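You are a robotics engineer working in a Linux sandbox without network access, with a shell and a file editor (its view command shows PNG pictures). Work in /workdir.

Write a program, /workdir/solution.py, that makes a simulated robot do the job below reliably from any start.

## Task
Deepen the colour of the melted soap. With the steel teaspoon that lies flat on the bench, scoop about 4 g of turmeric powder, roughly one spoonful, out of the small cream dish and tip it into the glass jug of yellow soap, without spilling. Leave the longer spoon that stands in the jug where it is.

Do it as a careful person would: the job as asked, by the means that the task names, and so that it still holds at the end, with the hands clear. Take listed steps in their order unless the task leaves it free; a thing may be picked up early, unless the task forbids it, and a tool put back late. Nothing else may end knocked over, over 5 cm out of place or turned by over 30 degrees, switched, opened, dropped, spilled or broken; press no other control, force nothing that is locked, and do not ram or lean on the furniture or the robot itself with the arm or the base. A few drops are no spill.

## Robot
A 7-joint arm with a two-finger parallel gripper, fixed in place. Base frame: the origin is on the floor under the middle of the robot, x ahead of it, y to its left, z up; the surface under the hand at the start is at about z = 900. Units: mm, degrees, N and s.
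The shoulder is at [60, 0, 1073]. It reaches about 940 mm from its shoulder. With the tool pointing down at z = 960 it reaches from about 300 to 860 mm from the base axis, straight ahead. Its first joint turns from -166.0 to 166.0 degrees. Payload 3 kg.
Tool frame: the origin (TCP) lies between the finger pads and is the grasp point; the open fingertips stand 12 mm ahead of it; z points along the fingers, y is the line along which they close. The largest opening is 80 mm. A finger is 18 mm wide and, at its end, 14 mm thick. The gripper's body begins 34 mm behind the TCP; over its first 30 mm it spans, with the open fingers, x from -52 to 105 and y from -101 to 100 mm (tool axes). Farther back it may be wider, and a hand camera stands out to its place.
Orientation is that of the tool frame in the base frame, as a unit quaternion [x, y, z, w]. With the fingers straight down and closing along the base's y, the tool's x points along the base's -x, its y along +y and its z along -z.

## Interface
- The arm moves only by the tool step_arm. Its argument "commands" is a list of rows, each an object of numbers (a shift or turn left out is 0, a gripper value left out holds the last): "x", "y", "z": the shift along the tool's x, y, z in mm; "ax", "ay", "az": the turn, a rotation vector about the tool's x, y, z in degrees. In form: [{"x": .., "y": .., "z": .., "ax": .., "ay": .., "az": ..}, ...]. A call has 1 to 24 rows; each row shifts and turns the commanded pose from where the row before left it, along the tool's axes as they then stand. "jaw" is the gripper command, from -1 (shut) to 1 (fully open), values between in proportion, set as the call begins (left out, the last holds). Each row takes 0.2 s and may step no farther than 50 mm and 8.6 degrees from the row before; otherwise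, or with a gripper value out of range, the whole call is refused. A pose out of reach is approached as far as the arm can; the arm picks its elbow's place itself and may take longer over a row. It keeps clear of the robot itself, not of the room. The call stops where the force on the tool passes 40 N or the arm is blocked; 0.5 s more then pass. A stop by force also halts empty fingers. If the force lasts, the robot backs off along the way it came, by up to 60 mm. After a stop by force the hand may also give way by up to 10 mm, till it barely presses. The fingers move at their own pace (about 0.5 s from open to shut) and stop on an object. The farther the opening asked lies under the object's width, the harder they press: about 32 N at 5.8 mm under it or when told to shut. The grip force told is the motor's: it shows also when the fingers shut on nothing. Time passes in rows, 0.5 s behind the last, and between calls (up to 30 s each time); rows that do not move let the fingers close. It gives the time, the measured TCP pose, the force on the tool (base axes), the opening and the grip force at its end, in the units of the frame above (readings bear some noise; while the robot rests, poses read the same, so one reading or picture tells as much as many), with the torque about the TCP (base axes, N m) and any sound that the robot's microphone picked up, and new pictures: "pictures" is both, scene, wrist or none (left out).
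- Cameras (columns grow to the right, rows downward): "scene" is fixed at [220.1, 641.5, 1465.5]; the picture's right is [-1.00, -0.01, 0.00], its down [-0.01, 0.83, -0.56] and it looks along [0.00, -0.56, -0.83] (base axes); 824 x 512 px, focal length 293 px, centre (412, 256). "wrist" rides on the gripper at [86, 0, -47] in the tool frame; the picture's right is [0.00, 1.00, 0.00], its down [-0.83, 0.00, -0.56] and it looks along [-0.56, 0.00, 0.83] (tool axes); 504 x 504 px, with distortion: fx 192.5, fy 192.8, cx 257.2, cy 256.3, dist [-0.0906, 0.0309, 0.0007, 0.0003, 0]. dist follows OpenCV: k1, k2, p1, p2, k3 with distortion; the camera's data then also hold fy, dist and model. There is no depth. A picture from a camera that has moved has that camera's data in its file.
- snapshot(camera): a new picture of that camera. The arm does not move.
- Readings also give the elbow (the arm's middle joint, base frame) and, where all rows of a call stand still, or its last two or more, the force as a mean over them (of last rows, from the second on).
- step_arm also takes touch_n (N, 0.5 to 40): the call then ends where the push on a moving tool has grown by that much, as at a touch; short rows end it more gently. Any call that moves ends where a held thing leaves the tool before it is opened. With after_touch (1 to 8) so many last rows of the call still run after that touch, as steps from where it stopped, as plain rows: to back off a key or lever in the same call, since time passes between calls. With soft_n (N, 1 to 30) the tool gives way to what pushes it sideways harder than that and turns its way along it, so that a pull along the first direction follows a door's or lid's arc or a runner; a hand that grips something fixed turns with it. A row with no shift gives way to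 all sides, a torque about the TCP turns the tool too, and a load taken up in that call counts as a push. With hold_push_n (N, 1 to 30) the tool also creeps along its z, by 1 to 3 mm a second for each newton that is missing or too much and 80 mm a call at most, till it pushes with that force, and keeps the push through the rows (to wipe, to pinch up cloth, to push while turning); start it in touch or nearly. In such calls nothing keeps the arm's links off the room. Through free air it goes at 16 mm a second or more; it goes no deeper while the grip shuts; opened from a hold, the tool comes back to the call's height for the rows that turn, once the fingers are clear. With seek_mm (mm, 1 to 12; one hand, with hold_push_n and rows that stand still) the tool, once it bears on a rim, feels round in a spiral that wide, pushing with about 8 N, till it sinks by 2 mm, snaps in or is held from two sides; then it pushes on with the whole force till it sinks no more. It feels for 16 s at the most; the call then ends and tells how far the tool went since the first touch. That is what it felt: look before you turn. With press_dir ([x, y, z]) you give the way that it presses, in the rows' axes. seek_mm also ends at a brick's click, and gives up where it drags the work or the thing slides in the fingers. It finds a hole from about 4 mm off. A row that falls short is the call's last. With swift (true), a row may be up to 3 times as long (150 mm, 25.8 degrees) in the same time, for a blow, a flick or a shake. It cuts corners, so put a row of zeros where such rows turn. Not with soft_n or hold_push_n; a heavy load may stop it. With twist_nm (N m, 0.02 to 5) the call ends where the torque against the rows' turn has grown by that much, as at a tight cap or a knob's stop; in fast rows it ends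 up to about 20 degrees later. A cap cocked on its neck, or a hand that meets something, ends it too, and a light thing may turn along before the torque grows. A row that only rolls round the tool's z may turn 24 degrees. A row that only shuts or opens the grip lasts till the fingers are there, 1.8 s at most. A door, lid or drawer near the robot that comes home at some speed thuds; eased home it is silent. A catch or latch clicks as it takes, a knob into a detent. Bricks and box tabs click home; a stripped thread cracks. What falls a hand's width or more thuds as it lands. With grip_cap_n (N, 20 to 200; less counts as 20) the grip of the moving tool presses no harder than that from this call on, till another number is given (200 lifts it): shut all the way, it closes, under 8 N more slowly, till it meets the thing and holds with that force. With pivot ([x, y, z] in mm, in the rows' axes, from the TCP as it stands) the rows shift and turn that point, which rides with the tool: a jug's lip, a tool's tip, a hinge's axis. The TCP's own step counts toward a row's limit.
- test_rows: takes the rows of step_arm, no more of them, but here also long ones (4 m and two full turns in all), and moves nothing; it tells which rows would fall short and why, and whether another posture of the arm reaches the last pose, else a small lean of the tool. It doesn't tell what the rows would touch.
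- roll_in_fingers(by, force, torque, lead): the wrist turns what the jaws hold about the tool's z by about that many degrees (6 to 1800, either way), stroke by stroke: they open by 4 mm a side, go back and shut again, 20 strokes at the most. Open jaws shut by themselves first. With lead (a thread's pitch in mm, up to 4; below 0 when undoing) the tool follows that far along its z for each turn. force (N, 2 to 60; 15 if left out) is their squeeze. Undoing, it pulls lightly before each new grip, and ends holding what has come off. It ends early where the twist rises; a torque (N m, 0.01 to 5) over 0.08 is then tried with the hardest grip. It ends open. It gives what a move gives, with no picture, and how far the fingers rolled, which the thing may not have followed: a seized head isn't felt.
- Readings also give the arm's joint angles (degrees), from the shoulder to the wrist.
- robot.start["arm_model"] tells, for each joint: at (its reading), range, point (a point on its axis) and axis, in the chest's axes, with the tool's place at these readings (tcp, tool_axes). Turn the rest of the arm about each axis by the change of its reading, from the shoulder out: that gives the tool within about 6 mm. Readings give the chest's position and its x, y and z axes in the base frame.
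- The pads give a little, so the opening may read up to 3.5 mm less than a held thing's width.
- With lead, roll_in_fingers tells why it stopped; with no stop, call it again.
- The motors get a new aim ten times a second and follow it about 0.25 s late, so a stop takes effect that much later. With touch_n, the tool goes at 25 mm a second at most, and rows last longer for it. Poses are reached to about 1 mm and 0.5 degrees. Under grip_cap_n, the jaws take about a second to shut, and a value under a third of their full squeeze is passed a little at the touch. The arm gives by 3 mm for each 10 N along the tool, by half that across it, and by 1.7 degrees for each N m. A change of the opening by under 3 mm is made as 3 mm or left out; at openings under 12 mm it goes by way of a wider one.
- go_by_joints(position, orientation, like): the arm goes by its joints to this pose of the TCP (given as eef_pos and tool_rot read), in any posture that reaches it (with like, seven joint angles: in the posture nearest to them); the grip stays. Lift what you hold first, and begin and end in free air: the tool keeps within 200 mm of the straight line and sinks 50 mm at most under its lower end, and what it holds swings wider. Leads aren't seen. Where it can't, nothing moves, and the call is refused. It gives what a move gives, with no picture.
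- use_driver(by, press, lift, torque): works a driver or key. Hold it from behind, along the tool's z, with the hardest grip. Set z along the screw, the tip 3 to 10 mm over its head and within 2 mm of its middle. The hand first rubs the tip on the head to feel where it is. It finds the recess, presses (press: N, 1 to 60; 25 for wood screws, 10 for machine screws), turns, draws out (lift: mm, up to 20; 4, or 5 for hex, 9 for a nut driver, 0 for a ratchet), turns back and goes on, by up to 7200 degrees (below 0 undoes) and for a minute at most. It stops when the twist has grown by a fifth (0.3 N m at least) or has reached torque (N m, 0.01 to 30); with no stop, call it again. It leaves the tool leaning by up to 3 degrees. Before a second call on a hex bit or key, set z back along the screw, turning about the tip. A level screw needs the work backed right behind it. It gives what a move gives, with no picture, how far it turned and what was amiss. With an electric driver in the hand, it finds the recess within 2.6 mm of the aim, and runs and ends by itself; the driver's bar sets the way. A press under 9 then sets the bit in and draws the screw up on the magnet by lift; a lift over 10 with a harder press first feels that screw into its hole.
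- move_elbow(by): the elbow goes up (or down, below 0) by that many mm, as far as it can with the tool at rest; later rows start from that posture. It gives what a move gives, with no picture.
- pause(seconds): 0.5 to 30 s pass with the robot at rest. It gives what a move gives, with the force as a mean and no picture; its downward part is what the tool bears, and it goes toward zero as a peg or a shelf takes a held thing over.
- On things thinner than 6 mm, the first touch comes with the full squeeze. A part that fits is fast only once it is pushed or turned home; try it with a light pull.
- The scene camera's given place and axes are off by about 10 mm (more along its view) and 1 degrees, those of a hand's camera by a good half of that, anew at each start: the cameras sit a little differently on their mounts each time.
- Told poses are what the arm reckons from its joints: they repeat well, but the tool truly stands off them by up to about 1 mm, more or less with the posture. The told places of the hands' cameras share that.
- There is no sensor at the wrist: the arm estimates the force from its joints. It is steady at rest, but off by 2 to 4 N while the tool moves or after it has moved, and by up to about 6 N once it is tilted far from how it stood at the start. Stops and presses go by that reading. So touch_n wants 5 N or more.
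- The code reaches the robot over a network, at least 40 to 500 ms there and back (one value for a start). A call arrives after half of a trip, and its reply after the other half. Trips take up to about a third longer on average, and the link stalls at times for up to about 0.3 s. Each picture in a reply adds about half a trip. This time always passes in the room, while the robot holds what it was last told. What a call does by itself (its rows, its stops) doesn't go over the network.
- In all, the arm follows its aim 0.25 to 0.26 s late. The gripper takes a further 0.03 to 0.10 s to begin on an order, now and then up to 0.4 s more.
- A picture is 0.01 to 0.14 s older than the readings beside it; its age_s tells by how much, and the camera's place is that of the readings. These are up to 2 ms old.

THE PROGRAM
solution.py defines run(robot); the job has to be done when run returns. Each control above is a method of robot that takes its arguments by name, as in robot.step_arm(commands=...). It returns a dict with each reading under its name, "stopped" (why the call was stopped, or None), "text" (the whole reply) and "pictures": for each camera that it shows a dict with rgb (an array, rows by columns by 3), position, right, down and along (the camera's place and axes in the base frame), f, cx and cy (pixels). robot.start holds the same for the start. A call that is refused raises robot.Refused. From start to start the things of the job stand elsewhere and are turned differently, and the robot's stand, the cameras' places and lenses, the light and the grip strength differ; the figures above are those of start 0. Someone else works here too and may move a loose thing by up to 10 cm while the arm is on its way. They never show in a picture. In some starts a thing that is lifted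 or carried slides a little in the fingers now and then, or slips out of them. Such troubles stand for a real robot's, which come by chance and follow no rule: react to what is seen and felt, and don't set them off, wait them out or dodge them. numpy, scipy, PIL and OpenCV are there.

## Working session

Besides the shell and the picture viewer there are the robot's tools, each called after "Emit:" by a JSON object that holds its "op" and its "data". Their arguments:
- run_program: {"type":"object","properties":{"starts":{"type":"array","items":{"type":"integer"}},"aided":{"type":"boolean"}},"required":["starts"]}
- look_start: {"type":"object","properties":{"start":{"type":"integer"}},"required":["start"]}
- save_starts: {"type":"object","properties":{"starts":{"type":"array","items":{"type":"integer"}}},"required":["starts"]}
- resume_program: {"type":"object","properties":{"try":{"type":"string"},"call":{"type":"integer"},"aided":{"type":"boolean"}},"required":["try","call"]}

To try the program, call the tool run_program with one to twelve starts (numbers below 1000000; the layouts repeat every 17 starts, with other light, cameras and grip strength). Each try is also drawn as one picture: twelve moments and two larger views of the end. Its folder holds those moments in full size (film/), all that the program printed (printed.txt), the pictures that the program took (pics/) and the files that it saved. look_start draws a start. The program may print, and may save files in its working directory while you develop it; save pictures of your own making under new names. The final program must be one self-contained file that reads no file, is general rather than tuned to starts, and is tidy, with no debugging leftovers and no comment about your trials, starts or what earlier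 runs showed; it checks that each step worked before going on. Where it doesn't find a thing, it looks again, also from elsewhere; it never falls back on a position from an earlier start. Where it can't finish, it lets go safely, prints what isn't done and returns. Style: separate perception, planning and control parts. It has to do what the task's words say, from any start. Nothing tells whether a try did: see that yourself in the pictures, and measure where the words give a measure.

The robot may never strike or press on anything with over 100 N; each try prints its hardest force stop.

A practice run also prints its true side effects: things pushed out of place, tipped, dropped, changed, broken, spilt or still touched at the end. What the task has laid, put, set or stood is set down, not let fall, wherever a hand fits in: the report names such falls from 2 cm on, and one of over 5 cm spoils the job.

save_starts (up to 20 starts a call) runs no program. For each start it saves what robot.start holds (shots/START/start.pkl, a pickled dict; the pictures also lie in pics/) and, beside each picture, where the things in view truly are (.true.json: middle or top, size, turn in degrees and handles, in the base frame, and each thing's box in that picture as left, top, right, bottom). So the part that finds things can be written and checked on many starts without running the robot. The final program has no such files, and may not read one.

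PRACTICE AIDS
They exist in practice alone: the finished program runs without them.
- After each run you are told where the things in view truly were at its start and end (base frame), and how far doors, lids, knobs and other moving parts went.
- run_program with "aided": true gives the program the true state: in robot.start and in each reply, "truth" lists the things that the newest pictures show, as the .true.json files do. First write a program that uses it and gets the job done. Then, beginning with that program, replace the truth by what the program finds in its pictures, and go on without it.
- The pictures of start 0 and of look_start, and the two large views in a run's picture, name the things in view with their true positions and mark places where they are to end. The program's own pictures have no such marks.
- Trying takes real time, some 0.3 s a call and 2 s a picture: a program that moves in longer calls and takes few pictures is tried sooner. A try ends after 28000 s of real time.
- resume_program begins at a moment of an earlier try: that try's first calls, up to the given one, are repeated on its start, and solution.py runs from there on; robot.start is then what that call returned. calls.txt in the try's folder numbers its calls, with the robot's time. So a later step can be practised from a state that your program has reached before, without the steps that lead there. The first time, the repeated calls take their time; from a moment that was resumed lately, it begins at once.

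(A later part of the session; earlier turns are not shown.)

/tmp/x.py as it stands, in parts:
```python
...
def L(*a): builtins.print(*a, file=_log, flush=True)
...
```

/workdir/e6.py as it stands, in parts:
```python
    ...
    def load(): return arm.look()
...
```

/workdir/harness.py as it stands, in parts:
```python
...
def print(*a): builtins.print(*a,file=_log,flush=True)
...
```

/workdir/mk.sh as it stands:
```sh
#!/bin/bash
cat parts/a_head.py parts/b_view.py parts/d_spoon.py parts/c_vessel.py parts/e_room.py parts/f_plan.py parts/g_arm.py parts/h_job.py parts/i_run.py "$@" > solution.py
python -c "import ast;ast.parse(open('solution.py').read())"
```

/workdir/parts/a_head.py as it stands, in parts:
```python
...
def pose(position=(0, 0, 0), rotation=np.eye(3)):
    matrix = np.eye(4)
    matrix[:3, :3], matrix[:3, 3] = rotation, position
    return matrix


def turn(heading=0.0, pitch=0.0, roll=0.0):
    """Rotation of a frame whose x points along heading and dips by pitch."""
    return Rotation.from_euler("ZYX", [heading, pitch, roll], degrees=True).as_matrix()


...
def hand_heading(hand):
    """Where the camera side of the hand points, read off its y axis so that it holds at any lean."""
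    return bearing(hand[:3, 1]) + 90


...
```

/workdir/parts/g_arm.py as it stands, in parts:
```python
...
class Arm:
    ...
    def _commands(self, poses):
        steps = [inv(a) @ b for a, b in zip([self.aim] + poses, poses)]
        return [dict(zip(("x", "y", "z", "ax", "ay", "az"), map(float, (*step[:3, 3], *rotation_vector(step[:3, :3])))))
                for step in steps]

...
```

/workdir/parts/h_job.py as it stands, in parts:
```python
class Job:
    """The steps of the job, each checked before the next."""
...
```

```bash
cd /workdir && cat parts/g_arm* parts/h_job* parts/i_run*
```

```text
# ----------------------------------------------------------------- control

class Arm:
    """Moves the hand along poses in the base frame and checks that it got there."""
    MOST_ROWS = 24
    HELD_OPENING = (4.0, 10.0)
    # Degrees of the upper arm's turn and of the elbow's bend beyond which the posture shortens the reach.
    MOST_TWISTED, LEAST_BENT = 50.0, 30.0

    def __init__(self, robot):
        self.robot, self.reading = robot, robot.start
        self.aim = self.hand
        self.mount = CameraMount()
        self.holding = False

    @property
    def hand(self):
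        return pose(self.reading["eef_pos"], Rotation.from_quat(self.reading["tool_rot"]).as_matrix())

    @property
    def opening(self):
        return self.reading["opening"]

    @property
    def twist(self):
        """The hand's turn against the arm, on the side of the wrist's range where it now is."""
        by_joint = 180 - self.reading["joint angles"][6]
        return by_joint + wrap(twist_of(self.aim) - by_joint)

    def look(self):
        return View(self.robot.snapshot(camera="wrist")["pictures"]["wrist"], self.hand, self.mount)

    def _commands(self, poses):
        steps = [inv(a) @ b for a, b in zip([self.aim] + poses, poses)]
        return [dict(zip(("x", "y", "z", "ax", "ay", "az"), map(float, (*step[:3, 3], *rotation_vector(step[:3, :3])))))
                for step in steps]

    def _within(self, most_span, poses):
        """The poses before the first one that stretches the arm too far."""
        most_span = max(most_span, span(self.aim))
        return list(takewhile(lambda hand: span(hand) <= most_span, poses))

    def can_follow(self, poses):
        return (len(self._within(PLANNED_SPAN, poses)) == len(poses)
                and "fall short" not in self.robot.test_rows(commands=self._commands(poses))["text"])

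    def step(self, poses, **options):
        """One row for each pose; True if the hand came to the last of them unhindered."""
        commands = self._commands(self._within(MOST_SPAN, poses) or [self.aim])
        self.reading = self.robot.step_arm(commands=commands, **options)
        arrived = (not self.reading["stopped"] and distance(self.hand, poses[-1]) < 4
                   and angle_between(self.hand, poses[-1]) < 3)
        self.aim = poses[-1].copy() if arrived else self.hand
        if self.holding and self.opening < 1:
            self.holding = False
            raise Dropped
        return arrived

    def follow(self, poses, pace=45.0, turn_pace=8.0, **options):
        """Through the poses at so many mm and degrees a row, starting and ending gently."""
        poses = [self.aim] + list(poses)
        run = np.cumsum([0] + [max(distance(a, b) / pace, angle_between(a, b) / turn_pace, 1e-6)
                               for a, b in zip(poses, poses[1:])])
        calls = int(np.ceil(run[-1] / (self.MOST_ROWS - 2)))
        count = int(np.ceil(run[-1] / calls)) + 2
        speeds = np.minimum(np.minimum(np.arange(1, count + 1), np.arange(count, 0, -1)), 3)
        for call in range(calls):
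            marks = (call + np.cumsum(speeds) / speeds.sum()) / calls * run[-1]
            legs = np.minimum(np.searchsorted(run, marks, "right"), len(run) - 1) - 1
            rows = [blend(poses[leg], poses[leg + 1], (mark - run[leg]) / (run[leg + 1] - run[leg]))
                    for leg, mark in zip(legs, marks)]
            if not self.step(rows, **options):
                return False
        return True

    def settle(self):
        """Count the hand's steady lag behind its aim into the next move."""
        self.aim[:3, 3] += 0.6 * (self.hand[:3, 3] - self.aim[:3, 3])

    def set_opening(self, opening):
        self.step([self.aim], jaw=2 * opening / WIDEST_OPENING - 1)

    def grip(self):
        """Shut the fingers; True if they hold the handle by its edges."""
        self.set_opening(0)
        self.holding = self.HELD_OPENING[0] < self.opening < self.HELD_OPENING[1]
        return self.holding

    def release(self):
        self.holding = False
        self.set_opening(GRIP_OPENING)

    def rise(self, height, pace=25.0):
        """Up till the TCP is that high over the bench."""
        lift = BENCH_Z + height - self.aim[2, 3]
        if lift > 1:
            self.follow([drawn_in(raised(self.aim, lift))], pace)

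    def mend_posture(self):
        """High over the bench, undo a twisted upper arm or a straightened elbow; True if there was need to."""
        _, _, twisted, bent, *_ = self.reading["joint angles"]
        if abs(twisted) < self.MOST_TWISTED and bent > self.LEAST_BENT:
            return False
        self.rise(SAFE_HEIGHT + 80)
        goal = drawn_in(raised(self.aim, max(BENCH_Z + SAFE_HEIGHT + 80 - self.aim[2, 3], 0)), EASY_SPAN - 30)
        first, second, twisted, bent, *wrist = self.reading["joint angles"]
        with suppress(self.robot.Refused):
            self.reading = self.robot.go_by_joints(position=goal[:3, 3].tolist(),
                                                   orientation=Rotation.from_matrix(goal[:3, :3]).as_quat().tolist(),
                                                   like=[first + twisted, second, 0.0, max(bent, 65.0), *wrist])
            self.aim = self.hand
        return True

    def lower_to(self, goal, pace=5.0, leeway=3.0, touch=8.0):
        """Slowly to the goal, stopping at a touch; True if the hand is there or all but there."""
        if self.follow([goal], pace, touch_n=touch):
            return True
        there = distance(self.hand, goal) < leeway
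        self.follow([raised(self.aim, 1.0)], pace)
        return there


class Job:
    """The steps of the job, each checked before the next."""
    # Places to look from: azimuth, distance from the shoulder, twist, height.
    STATIONS = [(15, 540, 180), (50, 540, 180), (85, 540, 180), (60, 520, 275, 240)]
    FURTHER_STATIONS = [(60, 685, 230, 260), (100, 560, 270), (50, 380, 250), (-20, 540, 180),
                        (-55, 540, 180), (125, 540, 180)]
    LEVEL_ROLL = 8.0
    # Shares of the bowl that look yellow with about 3.3 g and about 4.8 g on it, and when it is empty.
    FULL_SHARES = (0.75, 0.99)
    EMPTY_SHARE = 0.08

    def __init__(self, robot):
        self.arm = Arm(robot)
        self.scene = self.lying = self.home = self.place = self.hold = None
        self.touched = self.loaded = self.poured = self.returned = False
        self.strokes, self.deeper = 0, 0.0
        self.views, self.remarks = [], []

    # Getting about

    def reach(self, poses, *paces, **options):
        """Move through the poses; False if the arm fell short of them."""
        arrived = self.arm.follow(poses, *paces, **options)
        if self.arm.reading["stopped"]:
            raise GiveUp("the arm met something on its way")
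        self.arm.settle()
        return arrived

    def move(self, poses, *paces):
        if not self.reach(poses, *paces):
            raise GiveUp("the arm fell short")

    def travel(self, goal, then=(), paces=(), stay_up=False):
        """Go to the goal, or over it, by the best route from which the arm can also go on through then."""
        for _ in range(3):
            options = routes(self.arm.aim, self.arm.twist, goal, self.scene, self.hold if self.arm.holding else None)
            poses = next((poses for poses in options
                          if self.arm.can_follow(poses[:-1:4] + [goal, *then, poses[-2]])), None)
            if poses and self.reach(poses[:-1] if stay_up else poses, *paces) and self.arm.can_follow([goal, *then]):
                return True
            mended = not self.loaded and self.arm.mend_posture()
            if not poses and not mended:
                break
        return False

    # Looking round

    def look_from(self, station):
        """The view from a station, as a list that is empty if the arm cannot get there."""
        return [self.arm.look()] if self.travel(survey_pose(*station)) else []

    def survey(self):
        """Calibrate the hand camera and find the teaspoon, the dish and the jug, with more views if need be."""
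        self.arm.set_opening(WIDEST_OPENING)
        views = self.views = [view for station in self.STATIONS for view in self.look_from(station)]
        if not views:
            raise GiveUp("the arm cannot get round to look at the bench")
        for station in self.FURTHER_STATIONS + [None]:
            self.arm.mount.calibrate(views)
            found = {"teaspoon": self.locate_spoon(views),
                     DISH.name: find_vessel(views, DISH), JUG.name: find_vessel(views, JUG)}
            missing = [name for name, place in found.items() if place is None]
            if not missing and (self.arm.mount.agreement > 0.6 or station is None):
                break
            if station is None:
                raise GiveUp("I could not find the " + " or the ".join(missing))
            views += self.look_from(station)
        self.lying, dish, jug = found.values()
        self.scene = Scene(dish, jug, find_stirrer(views, jug), HeightMap(views))

    def search(self, name, find):
        """Look for a thing from higher up, then from the stations, the nearest first."""
        self.arm.rise(SAFE_HEIGHT + 50)
        place = find([self.arm.look()])
        here = azimuth(self.arm.hand[:3, 3])
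        for station in sorted(self.STATIONS + self.FURTHER_STATIONS, key=lambda station: abs(station[0] - here)):
            if place is None:
                place = find(self.look_from(station))
        if place is None:
            raise GiveUp(f"I could not find the {name} again")
        return place

    # Taking the teaspoon

    def locate_spoon(self, views):
        return find_spoon(views) or (find_spoon(views, self.scene.dish) if self.touched else None)

    def hover_over_spoon(self, leans):
        """Come high over the handle; returns the first of the leans at which the hand can grip it."""
        for lean in leans:
            grasp = grasp_pose(self.lying, lean)
            if (self.scene.clearance([grasp], hand_points(GRIP_OPENING)) > 1
                    and self.travel(raised(grasp, 30), [grasp], stay_up=True)):
                return lean
        raise GiveUp("the hand cannot get at the teaspoon")

    def spoon_lies_there(self, view, leeway):
        """Find the spoon anew; True if it is within so many mm and degrees of where it was thought to be."""
        expected, seen = self.lying, self.locate_spoon([view])
        self.lying = seen or self.search("teaspoon", self.locate_spoon)
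        return bool(seen) and seen.is_near(expected, leeway, leeway)

    def approach_spoon(self, leans):
        """Bring the open fingers just over the handle, looking twice on the way; returns the grasp."""
        for _ in range(6):
            lean = self.hover_over_spoon(leans)
            far = self.arm.look()
            if not self.spoon_lies_there(far, 25):
                continue
            self.reach([raised(grasp_pose(self.lying, lean), 30)], 30, touch_n=15)
            near = self.arm.look()
            if self.spoon_lies_there(near, 18 if self.lying.in_dish else 6):
                self.arm.mount.calibrate(self.views + [far, near], first_scale=2)
                self.lying, _ = refine_spoon([far, near], self.lying)
                return grasp_pose(self.lying, lean)
        raise GiveUp("the teaspoon does not stay in its place")

    def level_spoon(self):
        """A light touch on the handle's flat end makes a spoon that lies rocked over lie level."""
        press = press_pose(self.lying)
        if self.reach([raised(press, 30)], 20):
            self.arm.set_opening(0)
            self.reach([raised(press, 10)], 10)
            self.arm.lower_to(press, 1.5)
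            self.reach([raised(self.arm.aim, 5)], 1.5)
            self.arm.rise(LOW_HEIGHT)
            self.arm.release()

    def pick_up(self):
        """Grip the handle and lift it; after two misses at one lean of the hand, the next lean comes first."""
        self.returned = False
        self.arm.release()
        self.arm.mend_posture()
        for misses in range(6):
            for presses in range(3):
                grasp = self.approach_spoon(np.roll(GRIP_LEANS, -(misses // 2)))
                if not self.touched:
                    self.home = self.place = Lying(*self.lying[:3])
                if presses == 2 or not self.LEVEL_ROLL < abs(self.lying.roll) < 90:
                    break
                self.level_spoon()
            if self.arm.lower_to(grasp) and self.arm.grip():
                self.hold, self.touched, self.loaded = inv(grasp) @ self.lying.level.pose, True, self.lying.in_dish
                self.reach([raised(grasp, 35)], 12)
                return
            self.arm.release()
        raise GiveUp("I could not pick up the teaspoon")

    def turn_over(self):
        """Lay a spoon that was found face down on its back again."""
        work = self.go_to_work(turn_over_options(self.scene, self.lying), TURN_OVER[0], TURN_OVER[1:])
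        self.move(work.along(TURN_OVER[1:4]), 20, 6)
        self.reach(work.along(TURN_OVER[4:]), 8, 4)
        self.arm.release()
        self.arm.rise(120)

    # Scooping and tipping

    def go_to_work(self, options, hover, way, paces=()):
        """Hover at the best of the options along whose way the arm can go."""
        for work in options:
            if self.travel(work.at(*hover), work.along(way), paces):
                return work
        raise GiveUp("the arm cannot work there")

    def sight(self, vessel, view):
        """Centre of a vessel under the hand, if need be from higher up and aside, or by a search."""
        def find(views):
            return find_vessel(views, vessel, self.hold)

        centre = find([view])
        if centre is None:
            hover = self.arm.aim.copy()
            above = drawn_in(raised(hover, 70))
            self.reach([above, above @ pose((0, 50, 0))], 20)
            centre = find([self.arm.look()])
            if centre is None:
                return self.search(vessel.name, find)
            if norm(centre - transform(hover @ self.hold, Teaspoon.BOWL)[:2]) < 45:
                self.reach([above, hover], 20)
        return centre

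    def check_hold(self, view, least_confirmed=0.8):
        """Measure how the empty spoon sits in the fingers; True if the view shows that clearly."""
        hold, confirmed = measure_hold(view, self.hold)
        if confirmed > least_confirmed:
            self.hold = hold
        return confirmed > least_confirmed

    def hover_over_dish(self):
        """Come over the dish and measure where it stands; returns the heading for the stroke."""
        for visit in range(6):
            if not hold_is_usable(self.hold):
                raise BadHold
            work = self.go_to_work(scoop_options(self.scene, self.hold), DISH_HOVER, STROKE[::2])
            if not visit and self.arm.mend_posture():
                continue
            view = self.arm.look()
            measured = self.check_hold(view, 0.7)
            centre = self.sight(DISH, view)
            # Powder that has been dug into shows the centre only roughly.
            if not self.strokes or norm(centre - self.scene.dish) > 10:
                self.scene.dish = centre
            if norm(centre - work.aim) < 10 and distance(self.arm.hand, view.hand) < 5:
                if not measured or not hold_is_usable(self.hold):
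                    raise BadHold
                if self.arm.can_follow(SpoonWork(self.scene.dish, work.heading, self.hold).along(STROKE[::2])):
                    return work.heading
        raise GiveUp("the dish does not stay in its place")

    def stroke(self, heading):
        """Draw the spoon through the powder; returns the work and the share of the bowl that is covered."""
        self.move(SpoonWork(self.scene.dish, heading, self.hold).along(DISH_ENTRY), 15)
        self.hold = follow_slide(self.arm.look(), self.hold)
        work = SpoonWork(self.scene.dish, heading, self.hold)
        if distance(self.arm.aim, work.at(*STROKE[0])) > 2:
            self.move([work.at(*STROKE[0])], 10)
        self.strokes, self.loaded = self.strokes + 1, True
        if not self.arm.step(work.along(smooth_way(stroke_way(self.deeper), 24))):
            self.move([raised(self.arm.aim, 35)], 5)
        self.move([work.at(*LOAD_CHECK)], 8)
        return work, powder_share(self.arm.look(), self.hold)

    def scoop(self):
        """Take a spoonful; too small or too large a load goes back, and the next stroke goes deeper or less deep."""
        while self.strokes < 8:
            work, share = self.stroke(self.hover_over_dish())
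            least, most = self.FULL_SHARES + np.array([-0.03, 0.02]) * max(self.strokes - 3, 0)
            if least < share < most:
                return
            self.deeper = np.clip(self.deeper + (0.8 if share <= least else -1.2), -2.4, 2.4)
            self.tip_out(work, TIP_BACK, DISH)
            if self.strokes % 4 == 0:
                raise BadHold
        raise GiveUp("I could not get a spoonful out of the dish")

    def put_load_back(self):
        work = self.go_to_work(scoop_options(self.scene, self.hold), LOAD_CHECK, TIP_BACK, GENTLE_PACES)
        self.tip_out(work, TIP_BACK, DISH)

    def tip_out(self, work, way, vessel):
        """Tip the spoon along a way, shake it gently and level it well clear; returns the share still covered."""
        way = clear_way(way, work.hold, vessel)
        self.reach(work.along(smooth_way(way, 20)), 12, 5)
        self.loaded = False
        steepest = self.arm.aim.copy()
        self.arm.step([raised(steepest, 6), steepest, raised(steepest, 6), steepest, steepest])
        self.reach(work.along([(ahead, max(height, 100), dip) for ahead, height, dip in way[-2::-1]]), 20)
        view = self.arm.look()
        self.check_hold(view)
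        return powder_share(view, self.hold)

    def hover_over_jug(self):
        """Come over the jug and measure where it stands; returns the heading for the tipping."""
        for _ in range(5):
            work = self.go_to_work(pour_options(self.scene, self.hold), JUG_HOVER, POUR[1:], GENTLE_PACES)
            view = self.arm.look()
            self.scene.jug = self.sight(JUG, view)
            if norm(pour_aim(self.scene) - work.aim) < 12 and distance(self.arm.hand, view.hand) < 5:
                return work.heading
        raise GiveUp("the jug does not stay in its place")

    def pour(self):
        self.move([drawn_in(raised(self.arm.aim, JUG_HOVER[1] - LOAD_CHECK[1]))], 20)
        heading = self.hover_over_jug()
        self.poured = True
        for _ in range(3):
            if self.tip_out(SpoonWork(pour_aim(self.scene), heading, self.hold), POUR, JUG) < self.EMPTY_SHARE:
                return
        self.remarks.append("a little turmeric clings to the teaspoon")

    # Putting the teaspoon back

    def lay_down(self, for_good=True):
        """Set the spoon down at the first place from which it could also be taken again."""
        for self.place in islice(free_places(self.scene, self.home, self.hold, for_good), 30):
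            over, rest = lay_down_poses(self.place, self.hold)
            if self.travel(over, [rest, grasp_pose(self.place)]):
                self.check_hold(self.arm.look())
                if self.arm.lower_to(lay_down_poses(self.place, self.hold)[1], leeway=10, touch=12):
                    self.arm.release()
                    self.arm.rise(120)
                    return
        raise GiveUp("the hand cannot get at the teaspoon's place")

    def let_go(self):
        """Set the spoon down, as it hangs, on bare bench nearby."""
        self.arm.rise(SAFE_HEIGHT)
        shift = bare_spot(self.scene, (self.arm.aim @ self.hold)[:2, 3])
        self.arm.follow([pose((*shift, 0)) @ self.arm.aim], 20)
        self.arm.lower_to(raised(self.arm.aim, BENCH_Z + 15 - self.arm.aim[2, 3]))
        self.arm.release()

    def spoon_is_home(self):
        self.lying = self.search("teaspoon", self.locate_spoon)
        return self.lying.is_near(self.place, 8, 10) or self.lying.is_near(self.home, 30, 20)

    # The whole job

    def use_spoon(self):
        """Pick the spoon up, do what is still to do with it and lay it down."""
        self.pick_up()
        if self.lying.face_down:
            self.turn_over()
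            return
        if self.loaded:
            self.put_load_back()
        if not self.poured:
            with suppress(BadHold):
                self.scoop()
                self.pour()
        self.lay_down(for_good=self.poured)

    def carry_out(self):
        self.survey()
        for _ in range(16):
            try:
                self.use_spoon()
            except Dropped:
                self.place = self.home
            self.returned = self.spoon_is_home()
            if self.loaded and not self.lying.in_dish:
                self.remarks.append("the teaspoon slipped while it was full, so turmeric may be spilt")
            self.loaded = False
            if self.returned and self.poured:
                return
        raise GiveUp("the teaspoon does not stay in the fingers")

    def withdraw(self):
        """Leave things safe: turmeric back in the dish, the spoon on the bench, the hand clear."""
        failures = (GiveUp, Dropped, self.arm.robot.Refused)
        with suppress(*failures):
            if self.arm.holding and self.loaded:
                self.put_load_back()
        with suppress(*failures):
            if self.arm.holding:
                self.lay_down()
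        with suppress(*failures):
            if self.arm.holding:
                self.let_go()
        with suppress(*failures):
            self.arm.rise(SAFE_HEIGHT + 50)


def run(robot):
    job = Job(robot)
    for _ in range(3):
        try:
            job.carry_out()
            break
        except (GiveUp, robot.Refused, ValueError) as reason:
            print(f"Stopped: {reason}.")
        finally:
            job.withdraw()
    if not job.poured:
        print("Not done: no turmeric has gone into the jug.")
    if job.home is not None and not job.returned:
        print("Not done: the teaspoon may not be back in its place.")
    for remark in job.remarks:
        print(f"Note: {remark}.")
```

```bash
cd /workdir && ls runs/050_start1071 runs/050_start1071/pics runs/050_start1071/film && cat runs/050_start1071/printed.txt && cut -c1-220 runs/050_start1071/calls.txt | head -100
```

```text
runs/050_start1071:
calls.txt
film
film.png
pics
printed.txt
solution.py

runs/050_start1071/film:
00_0s.png
01_12s.png
02_20s.png
03_36s.png
04_41s.png
05_57s.png
06_62s.png
07_74s.png
08_82s.png
09_98s.png
10_105s.png
11_113s.png

runs/050_start1071/pics:
000_scene.json
000_scene.png
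000_wrist.json
000_wrist.png
006_wrist.json
006_wrist.png
010_wrist.json
010_wrist.png
015_wrist.json
015_wrist.png
019_wrist.json
019_wrist.png
025_wrist.json
025_wrist.png
028_wrist.json
028_wrist.png
037_wrist.json
037_wrist.png
040_wrist.json
040_wrist.png
044_wrist.json
044_wrist.png
049_wrist.json
049_wrist.png
054_wrist.json
054_wrist.png
058_wrist.json
058_wrist.png
062_wrist.json
062_wrist.png
069_wrist.json
069_wrist.png
075_wrist.json
075_wrist.png
080_wrist.json
080_wrist.png
086_wrist.json
086_wrist.png
1 0.8 s step_arm
2 1.0 s test_rows
3 5.5 s step_arm
4 5.7 s test_rows
5 5.9 s snapshot
6 6.3 s test_rows
7 9.0 s step_arm
8 9.2 s test_rows
9 9.3 s snapshot
10 9.7 s test_rows
11 12.4 s step_arm
12 12.6 s test_rows
13 12.8 s snapshot
14 13.1 s test_rows
15 16.0 s step_arm
16 16.2 s test_rows
17 16.4 s snapshot
18 20.1 s step_arm
19 20.3 s test_rows
20 22.8 s step_arm
21 23.0 s test_rows
22 23.2 s snapshot
23 29.2 s step_arm
24 29.4 s snapshot
25 33.0 s step_arm
26 34.1 s step_arm
27 35.8 s step_arm
28 36.1 s test_rows
29 41.4 s step_arm
30 41.6 s test_rows
31 41.8 s snapshot
32 42.2 s test_rows
33 44.7 s step_arm
34 44.9 s snapshot
35 50.7 s step_arm
36 52.2 s step_arm
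37 52.4 s snapshot
38 57.2 s step_arm
39 58.9 s step_arm
40 62.2 s step_arm
41 62.4 s snapshot
42 62.8 s test_rows
43 64.3 s step_arm
44 64.5 s test_rows
45 64.7 s snapshot
46 65.1 s test_rows
47 67.7 s step_arm
48 67.9 s snapshot
49 73.7 s step_arm
50 75.2 s step_arm
51 75.4 s snapshot
52 77.6 s step_arm
53 77.9 s test_rows
54 82.4 s step_arm
55 86.9 s step_arm
56 87.1 s test_rows
57 87.3 s snapshot
58 92.4 s step_arm
59 94.1 s step_arm
60 97.6 s step_arm
61 97.8 s snapshot
62 100.7 s test_rows
63 104.8 s step_arm
64 105.0 s test_rows
65 105.2 s snapshot
66 107.8 s step_arm
67 109.0 s step_arm
68 111.1 s step_arm
69 113.0 s step_arm
70 113.2 s snapshot
```

```bash
cd /workdir && cat > mont.py <<'EOF'
import sys, glob, json, os
import numpy as np
from PIL import Image, ImageDraw
rows=[]
for d in sys.argv[1:]:
    fs=sorted(glob.glob(d+'/pics/*_wrist.png'))[1:]
    ims=[]
    for f in fs:
        j=json.load(open(f[:-4]+'.json'))
        z=j['position'][2]-900
        ims.append((f,z))
    ims=ims[6:]
    rows.append((d,ims))
n=min(max(len(r[1]) for r in rows),16)
S=120
W=Image.new('RGB',(S*n,S*sum((len(r[1])+n-1)//n or 1 for r in rows)),'white')
y=0
for d,ims in rows:
    for k,(f,z) in enumerate(ims):
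        im=Image.open(f).convert('RGB').crop((137,60,377,300)).resize((S,S),Image.LANCZOS)
        dr=ImageDraw.Draw(im); dr.text((2,2),(os.path.basename(d)[-4:]+' ' if k==0 else '')+os.path.basename(f)[:3],fill=(255,0,0))
        W.paste(im,(S*(k%n),y+S*(k//n)))
    y+=S*((len(ims)+n-1)//n or 1)
W.save('v/a.png'); print(W.size)
EOF
python3 mont.py runs/050_start107* runs/050_start1084 runs/050_start1085; for d in runs/050_*; do echo $d $(wc -l < $d/calls.txt) "$(cat $d/printed.txt | head -5)"; done
```

```text
(1920, 1320)
runs/050_start1071 70 
runs/050_start1072 119 
runs/050_start1073 68 
runs/050_start1074 98 
runs/050_start1075 55 
runs/050_start1076 69 
runs/050_start1079 57 
runs/050_start1082 579 Stopped: the arm cannot get round to look at the bench.
Stopped: the arm cannot get round to look at the bench.
Stopped: the arm cannot get round to look at the bench.
Not done: no turmeric has gone into the jug.
runs/050_start1084 144 
runs/050_start1085 58 
```

View /workdir/v/a.png

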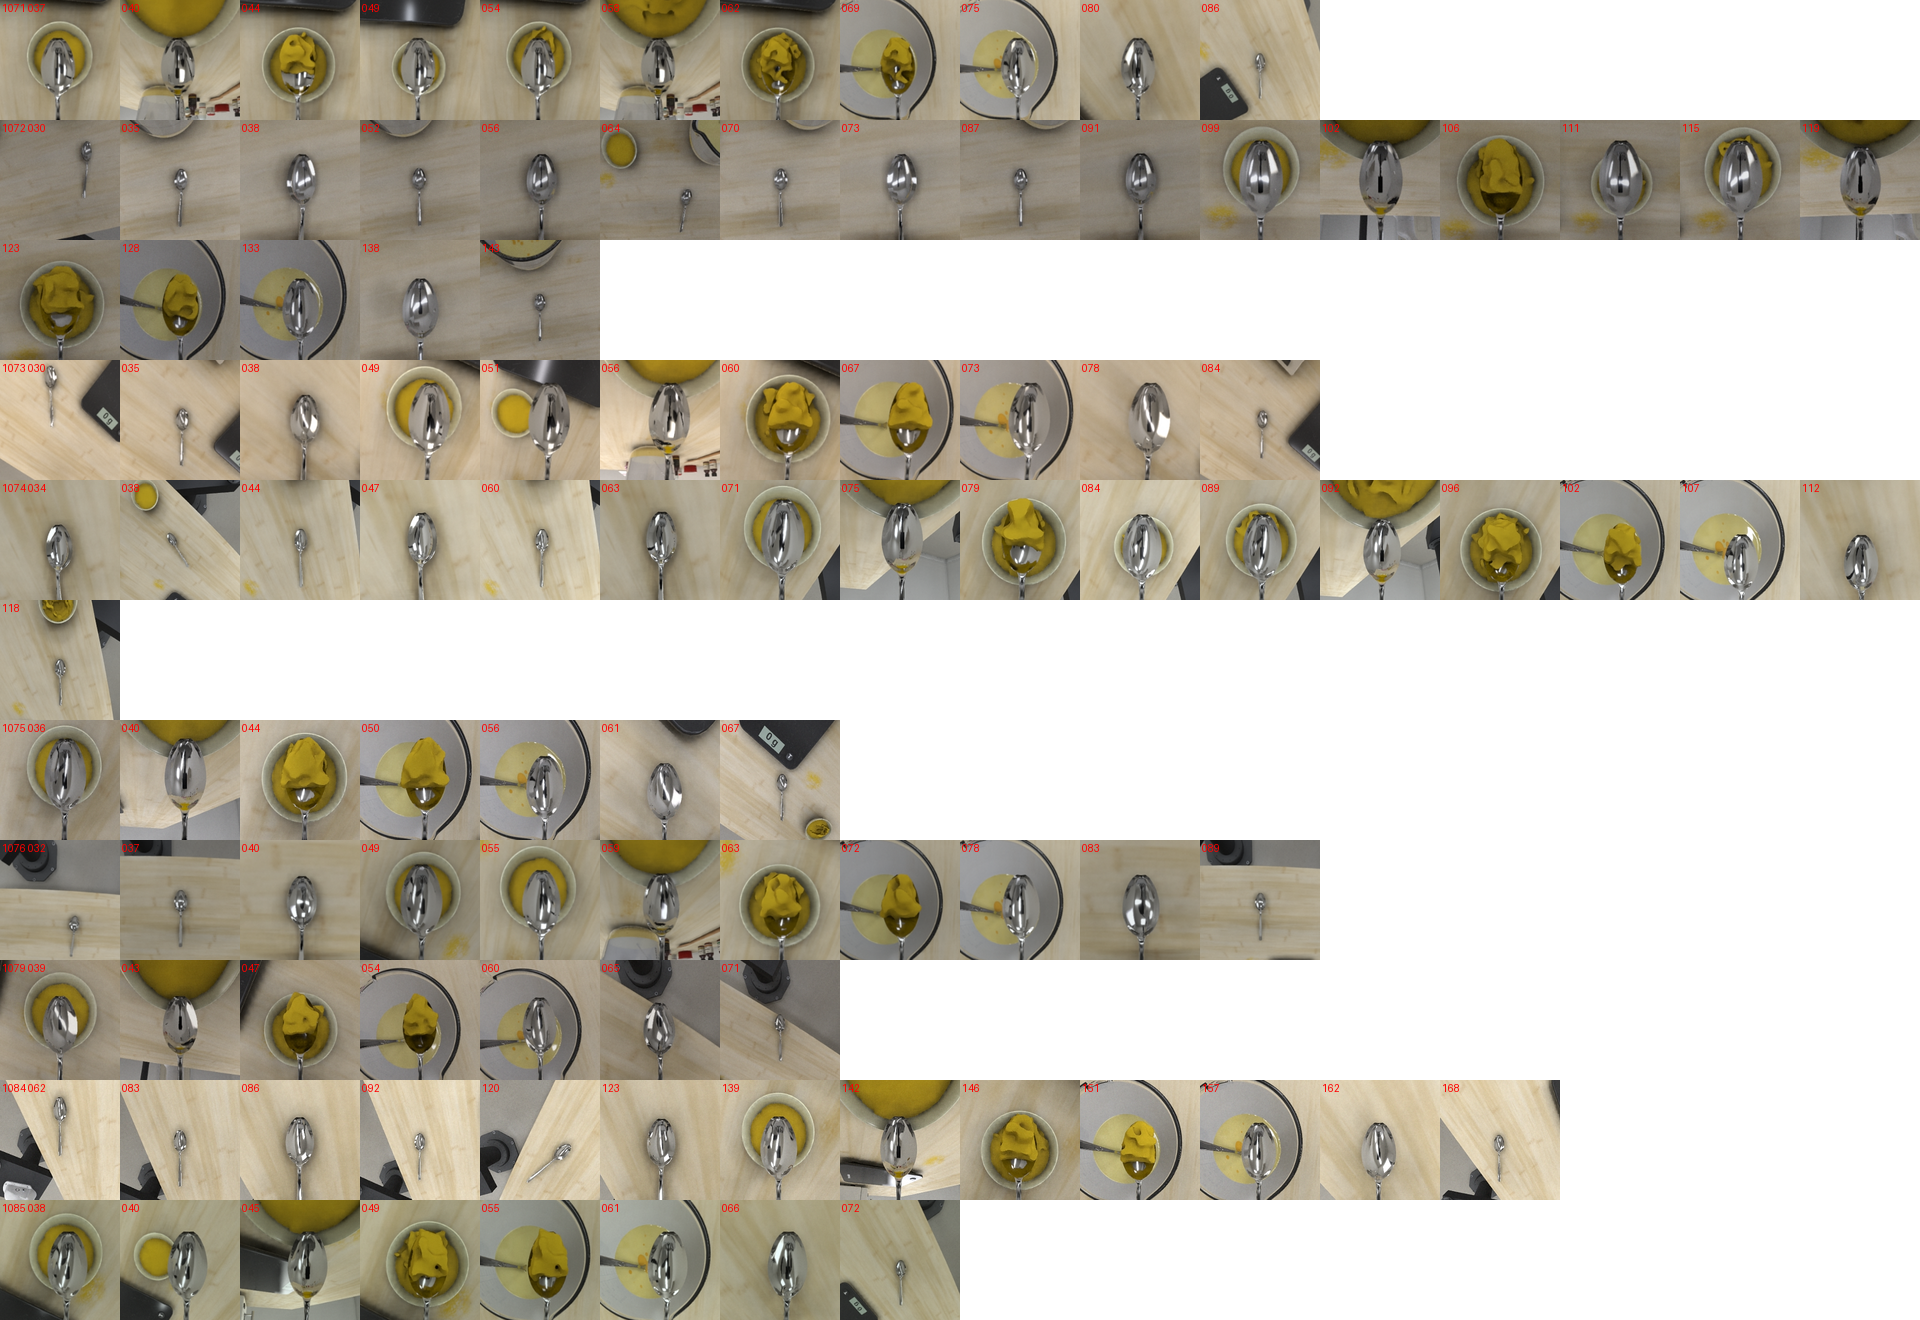

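```bash
cd /workdir && ls runs/053_start1082 runs/053_start1082/pics shots | head -60; cat runs/053_start1082/pics/000_scene.json; cat runs/053_start1082/log.txt | head -60; cat dbg.py
```

```text
runs/053_start1082:
calls.txt
film
film.png
log.txt
pics
printed.txt
solution.py

runs/053_start1082/pics:
000_scene.json
000_scene.png
000_wrist.json
000_wrist.png

shots:
0
1
10
100
101
102
103
104
105
106
107
108
109
11
110
111
112
113
114
115
116
117
118
119
12
120
121
122
123
124
125
126
127
128
129
13
130
131
132
133
134
135
136
137
{"position": [399.4, 643.1, 1624.5], "right": [-0.9965, 0.0841, 0.0], "down": [0.0749, 0.8874, -0.4549], "along": [-0.0383, -0.4533, -0.8905], "f": 370.7, "cx": 412.0, "cy": 256.0, "age_s": 0.057}shift (30, 0, 0) row 2 (row 2: the arm would meet the robot's body; short by 200.0 mm and 0.0 degrees; ap)
shift (-60, 0, 0) row 2 (row 2: the arm would meet the robot's body; short by 120.0 mm and 0.0 degrees; ap)
shift (0, 100, 0) row 2 (row 2: the arm would meet the robot's body; short by 158.0 mm and 0.0 degrees; ap)
shift (0, -60, 0) row 1, 2 (row 1: the arm would meet the robot's body; short by 10.0 mm and 0.0 degrees; ap)
shift (0, 0, -100) row 2 (row 2: the arm would meet the robot's body; short by 169.0 mm and 0.0 degrees; ap)
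shift (100, 100, 0) row 1, 2 (row 1: the arm would meet the robot's body; short by 69.0 mm and 0.0 degrees; ap)
shift (100, 200, 0) row 1, 2 (row 1: the arm would meet the robot's body; short by 122.0 mm and 0.0 degrees; ap)
shift (0, 250, 0) row 1, 2 (row 1: the arm would meet the robot's body; short by 100.0 mm and 0.0 degrees; ap)
up 100 0 row 1, 2, 3, 4 (row 1: the arm would meet the robot's body; short by 22.0 mm and 0.0 degrees; ap)
up 100 100 row 1, 2, 3, 4 (row 1: the arm would meet the robot's body; short by 44.0 mm and 0.0 degrees; ap)
up 200 0 row 1, 2, 3, 4 (row 1: the arm would meet the robot's body; short by 116.0 mm and 0.0 degrees; ap)
up 200 100 row 1, 2, 3, 4 (row 1: the arm would meet the robot's body; short by 120.0 mm and 0.0 degrees; ap)
up 300 0 row 1, 2, 3, 4 (row 1: the arm would meet the robot's body; short by 224.0 mm and 0.0 degrees; ap)
up 300 100 row 1, 2, 3, 4 (row 1: the arm would meet the robot's body; short by 209.0 mm and 0.0 degrees; ap)
up 380 0 row 1, 2, 3, 4 (row 1: the arm would meet the robot's body; short by 297.0 mm and 0.0 degrees; ap)
up 380 100 row 1, 2, 3, 4 (row 1: the arm would meet the robot's body; short by 318.0 mm and 0.0 degrees; ap)
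roll -90 row 2 (row 2: the arm would meet the robot's body; short by 150.0 mm and 0.0 degrees; ap)
roll -45 row 2 (row 2: the arm would meet the robot's body; short by 131.0 mm and 0.0 degrees; ap)
roll 45 row 2 (row 2: the arm would meet the robot's body; short by 137.0 mm and 0.0 degrees; ap)
roll 90 row 1, 2 (row 1: joint 2, 7 at its end (1 is at the shoulder); short by 2.0 mm and 19.0 degrees; ap)
tilt (1, 0) 40 row 2, 3 (row 2: the arm would meet the robot's body; short by 149.0 mm and 0.0 degrees; ap)
tilt (1, 0) 80 row 1, 2, 3 (row 1: the arm would meet the robot's body; short by 43.0 mm and 13.0 degrees; ap)
tilt (-1, 0) 40 row 2, 3 (row 2: the arm would meet the robot's body; short by 131.0 mm and 0.0 degrees; ap)
tilt (-1, 0) 80 row 2, 3 (row 2: the arm would meet the robot's body; short by 93.0 mm and 0.0 degrees; ap)
tilt (0, 1) 40 row 2, 3 (row 2: the arm would meet the robot's body; short by 150.0 mm and 0.0 degrees; ap)
tilt (0, 1) 80 row 1, 2, 3 (row 1: the arm would meet the robot's body; short by 233.0 mm and 69.0 degrees; ap)
tilt (0, -1) 40 row 2, 3 (row 2: the arm would meet the robot's body; short by 150.0 mm and 0.0 degrees; ap)
tilt (0, -1) 80 row 1, 2, 3 (row 1: the arm would meet the robot's body; short by 36.0 mm and 11.0 degrees; ap)
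refused it found no way there; nothing moved
refused it found no way there; nothing moved
refused it found no way there; nothing moved
refused it found no way there; nothing moved


import pickle, builtins, traceback, time
np.set_printoptions(precision=1, suppress=True, linewidth=220)
_log = open('log.txt', 'w')
def L(*a): builtins.print(*a, file=_log, flush=True)
_n = [0]; _truth = {}
def _look(self):
    r = self.robot.snapshot(camera='wrist')
    import inspect
    tag = [f.function for f in inspect.stack()[1:4] if f.function[0] != '_'][0].replace('_', '')
    pickle.dump((self.reading, r), open(f'snap{_n[0]:02d}_{tag}.pkl', 'wb'))
    T = {t['name']: t for t in r.get('truth', [])}; _truth.update(T)
    L(f'  look {_n[0]} {tag}', *[(n[:5], T[n]['centre'], T[n]['yaw'], T[n]['tilt']) for n in ('teaspoon', 'small dish') if n in T]); _n[0] += 1
    return View(r['pictures']['wrist'], self.hand, self.mount)
Arm.look = _look
def _inhand(self):
    t = [t for t in self.reading.get('truth', []) if t['name'] == 'teaspoon']
    return f"in {transform(inv(self.hand), t[0]['centre'])}" if t and self.holding else ''
_step = Arm.step
def _stepd(self, poses, **o):
    try: return _step(self, poses, **o)
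    finally:
        r = self.reading; bad = r['stopped'] or distance(self.hand, poses[-1]) > 4
        L(f"   {'SHORT' if bad else 'step'} t{r['t']} n{len(poses)}", poses[-1][:3, 3], 'err', self.hand[:3, 3] - poses[-1][:3, 3], 'o', r['opening'], 'F', r['force'], 'j', np.array(r['joint angles'][:4]).round(), _inhand(self), r['stopped'] or '', r['text'][-200:].replace('\n', ' ') if bad else '')
Arm.step = _stepd
def _wrap(owner, name, show):
    f = getattr(owner, name) if owner else globals()[name]
    def _g(*a, **k):
        try: r = f(*a, **k)
        except Exception as e: L(name, 'RAISED', repr(e)); raise
        L(name, show(r, *a)); return r
    setattr(owner, name, _g) if owner else globals().__setitem__(name, _g)
def _hs(h):
    D = inv(Lying().pose) @ grasp_pose(Lying()) @ h
    return f"tip {transform(D, Teaspoon.TIP) - Teaspoon.TIP} ypr {Rotation.from_matrix(D[:3, :3]).as_euler('ZYX', degrees=True)}"
_wrap(Job, 'survey', lambda r, s: f'spoon {np.array(s.lying[:4])} dish {s.scene.dish} jug {s.scene.jug} stir {s.scene.stirrer} mount {np.r_[s.arm.mount.offset[:3], np.degrees(s.arm.mount.offset[3:])]} {s.arm.mount.agreement:.2f}')
_wrap(Job, 'approach_spoon', lambda r, s, *a: f'{r is not None} {np.array(s.lying[:4])} mount {np.r_[s.arm.mount.offset[:3], np.degrees(s.arm.mount.offset[3:])]}')
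for _m in ('level_spoon', 'turn_over', 'put_load_back', 'pick_up', 'scoop', 'pour', 'lay_down', 'spoon_is_home', 'search', 'sight'): _wrap(Job, _m, lambda r, s, *a: f'{np.array(r) if isinstance(r, tuple) else r}')
_wrap(Job, 'go_to_work', lambda r, s, o, *a: f'twist {(r.heading - azimuth(r.aim)):.0f} of {[round(w.heading - azimuth(w.aim)) for w in o[:6]]}')
_wrap(None, 'measure_hold', lambda r, *a: f'{_hs(r[0])} q{r[1]:.2f}')
_wrap(None, 'follow_slide', lambda r, v, h: 'same' if r is h else _hs(r))
_wrap(None, 'powder_share', lambda r, *a: f'{r:.2f}')
_wrap(Arm, 'grip', lambda r, s: f'{r} {s.opening}')
def _can(self, poses):
    if len(self._within(PLANNED_SPAN, poses)) < len(poses):
        L('   FAR', f'{self.twist:.0f}->{twist_of(poses[-1]):.0f}', [round(span(p)) for p in poses]); return False
    t = self.robot.test_rows(commands=self._commands(poses))["text"]
    if "fall short" in t: L('   NOGO', f'{len(poses)} twist {self.twist:.0f}->{twist_of(poses[-1]):.0f}', t[:400].replace('\n', ' '))
    return "fall short" not in t
Arm.can_follow = _can
_wrap(Arm, 'mend_posture', lambda r, s: f"{r} {s.reading['joint angles']} {s.reading['eef_pos']} {s.reading['stopped']}")
```

View /workdir/runs/053_start1082/film.png

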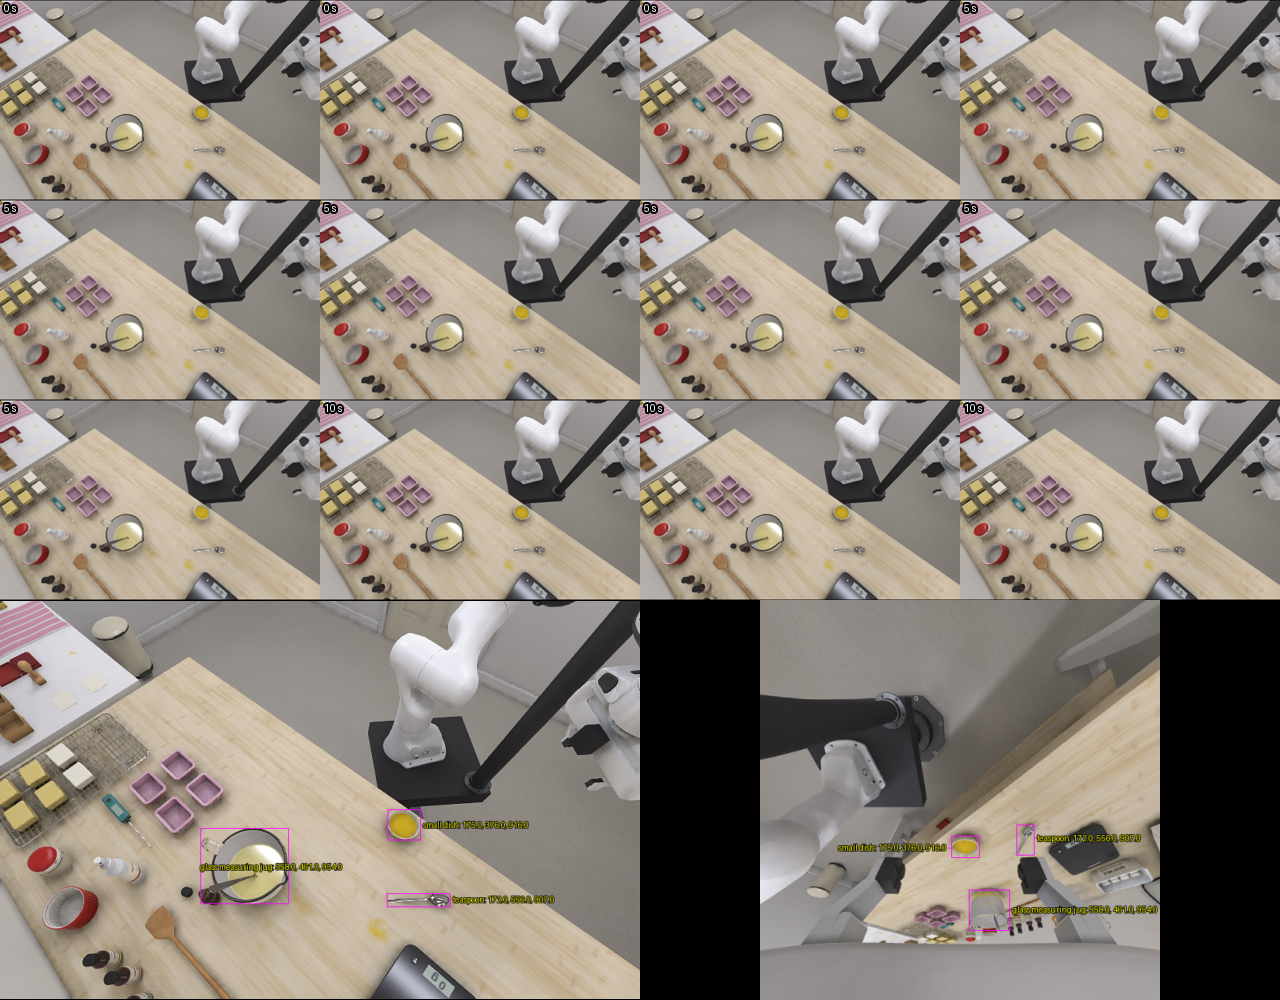

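```bash
cd /workdir && cat > e15.py <<'EOF'

def run(robot):
    job = Job(robot); arm = job.arm
    start = arm.aim
    L(start, hand_heading(start), arm.twist, arm.reading['elbow'])
    def test(name, poses):
        t = robot.test_rows(commands=arm._commands(poses))['text']
        L(name, t.replace('would fall short: ', '').replace('another posture of the arm reaches the last pose', 'ap')[:170])
    h0 = hand_heading(start)
    for z in (1169, 1300, 1420):
        for dh in (0, 60, -60):
            for name, pts in (('A', [(-250, 370), (-380, 200), (-350, 0), (-180, -100), (60, -200), (300, -200), (500, 0)]),
                              ('B', [(-250, 370), (-380, 200), (-330, 50), (-150, -30), (60, 0), (300, 0), (500, 0)]),
                              ('C', [(-250, 370), (-400, 200), (-400, -50), (-250, -300), (50, -400), (350, -300), (500, 0)])):
                poses = [pose((x, y, 1169 + (z - 1169) * min(k / 2, 1)), turn(dh * min((k + 1) / 3, 1)) @ start[:3, :3]) for k, (x, y) in enumerate(pts)]
                test(f'{name} z{z} dh{dh}', poses)
EOF
cat dbg.py e15.py > /tmp/x.py && ./mk.sh /tmp/x.py
```

```text
(no output)
```

Emit:
{"op": "run_program", "data": {"starts": [1082], "aided": true}}

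```text
start 1082: the program ran to its end; ended at 8 s after 27 calls; force stops 0; side effects: none; picture: runs/054_start1082/film.png
truly, at the start (base frame, mm): teaspoon middle [172.0, 556.0, 907.0], turned 177.0 degrees; small dish middle [175.0, 376.0, 916.0], turned 77.0 degrees; glass measuring jug middle [558.0, 461.0, 954.0], turned 152.0 degrees
truly, at the end (base frame, mm): teaspoon middle [172.0, 556.0, 907.0], turned 177.0 degrees; small dish middle [175.0, 376.0, 916.0], turned 77.0 degrees; glass measuring jug middle [558.0, 461.0, 954.0], turned 152.0 degrees
```

```bash
cd /workdir && cat $(ls -d runs/*_start1082 | tail -1)/log.txt
```

```text
[[  -1.    -0.     0.   -91. ]
 [  -0.     1.     0.   373. ]
 [  -0.    -0.    -1.  1168.8]
 [   0.     0.     0.     1. ]] 180.1145914062378 68.07522204414006 [-176.0, -88.2, 1282.0]
A z1169 dh0 row 4, 5, 6, 7 (row 4: joint 2, 7 at its end (1 is at the shoulder); short by 111.0 mm and 0.0 degrees; ap)
B z1169 dh0 row 5, 6, 7 (row 5: joint 2, 7 at its end (1 is at the shoulder); short by 149.0 mm and 0.0 degrees; ap)
C z1169 dh0 row 3, 4, 5, 6, 7 (row 3: joint 2, 7 at its end (1 is at the shoulder); short by 70.0 mm and 0.0 degrees; ap)
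A z1169 dh60 row 5, 6, 7 (row 5: joint 1, 2, 7 at its end (1 is at the shoulder); short by 69.0 mm and 0.0 degrees; ap)
B z1169 dh60 row 5, 6, 7 (row 5: joint 1, 2 at its end (1 is at the shoulder); short by 51.0 mm and 0.0 degrees; ap)
C z1169 dh60 row 5, 6, 7 (row 5: joint 2, 7 at its end (1 is at the shoulder); short by 169.0 mm and 0.0 degrees; ap)
A z1169 dh-60 row 2, 3, 4, 5, 6, 7 (row 2: joint 2, 7 at its end (1 is at the shoulder); short by 91.0 mm and 9.0 degrees; ap)
B z1169 dh-60 row 2, 3, 4, 5, 6, 7 (row 2: joint 2, 7 at its end (1 is at the shoulder); short by 91.0 mm and 9.0 degrees; ap)
C z1169 dh-60 row 2, 3, 4, 5, 6, 7 (row 2: joint 2, 7 at its end (1 is at the shoulder); short by 103.0 mm and 9.0 degrees; ap)
A z1300 dh0 every row is in reach
B z1300 dh0 every row is in reach
C z1300 dh0 row 3, 4, 5, 6, 7 (row 3: joint 7 at its end (1 is at the shoulder); short by 46.0 mm and 0.0 degrees; ap)
A z1300 dh60 every row is in reach
B z1300 dh60 every row is in reach
C z1300 dh60 row 5, 6, 7 (row 5: the arm would meet the robot's body; short by 28.0 mm and 0.0 degrees; ap)
A z1300 dh-60 row 2, 3, 4, 5, 6, 7 (row 2: joint 2, 7 at its end (1 is at the shoulder); short by 86.0 mm and 8.0 degrees; ap)
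B z1300 dh-60 row 2, 3, 4, 5, 6, 7 (row 2: joint 2, 7 at its end (1 is at the shoulder); short by 86.0 mm and 8.0 degrees; ap)
C z1300 dh-60 row 2, 3, 4, 5, 6 (row 2: joint 2, 7 at its end (1 is at the shoulder); short by 101.0 mm and 9.0 degrees; ap)
A z1420 dh0 row 3 (row 3: joint 7 at its end (1 is at the shoulder); short by 8.0 mm and 0.0 degrees; ap)
B z1420 dh0 every row is in reach
C z1420 dh0 row 3, 4, 5, 6, 7 (row 3: joint 7 at its end (1 is at the shoulder); short by 123.0 mm and 0.0 degrees; ap)
A z1420 dh60 every row is in reach
B z1420 dh60 every row is in reach
C z1420 dh60 row 5, 6, 7 (row 5: the arm would meet the robot's body; short by 134.0 mm and 0.0 degrees; ap)
A z1420 dh-60 row 2, 3, 4 (row 2: joint 2, 7 at its end (1 is at the shoulder); short by 91.0 mm and 7.0 degrees; ap)
B z1420 dh-60 row 2, 3, 4 (row 2: joint 2, 7 at its end (1 is at the shoulder); short by 91.0 mm and 7.0 degrees; ap)
C z1420 dh-60 row 2, 3, 4, 5, 6 (row 2: joint 2, 7 at its end (1 is at the shoulder); short by 111.0 mm and 9.0 degrees; ap)
```

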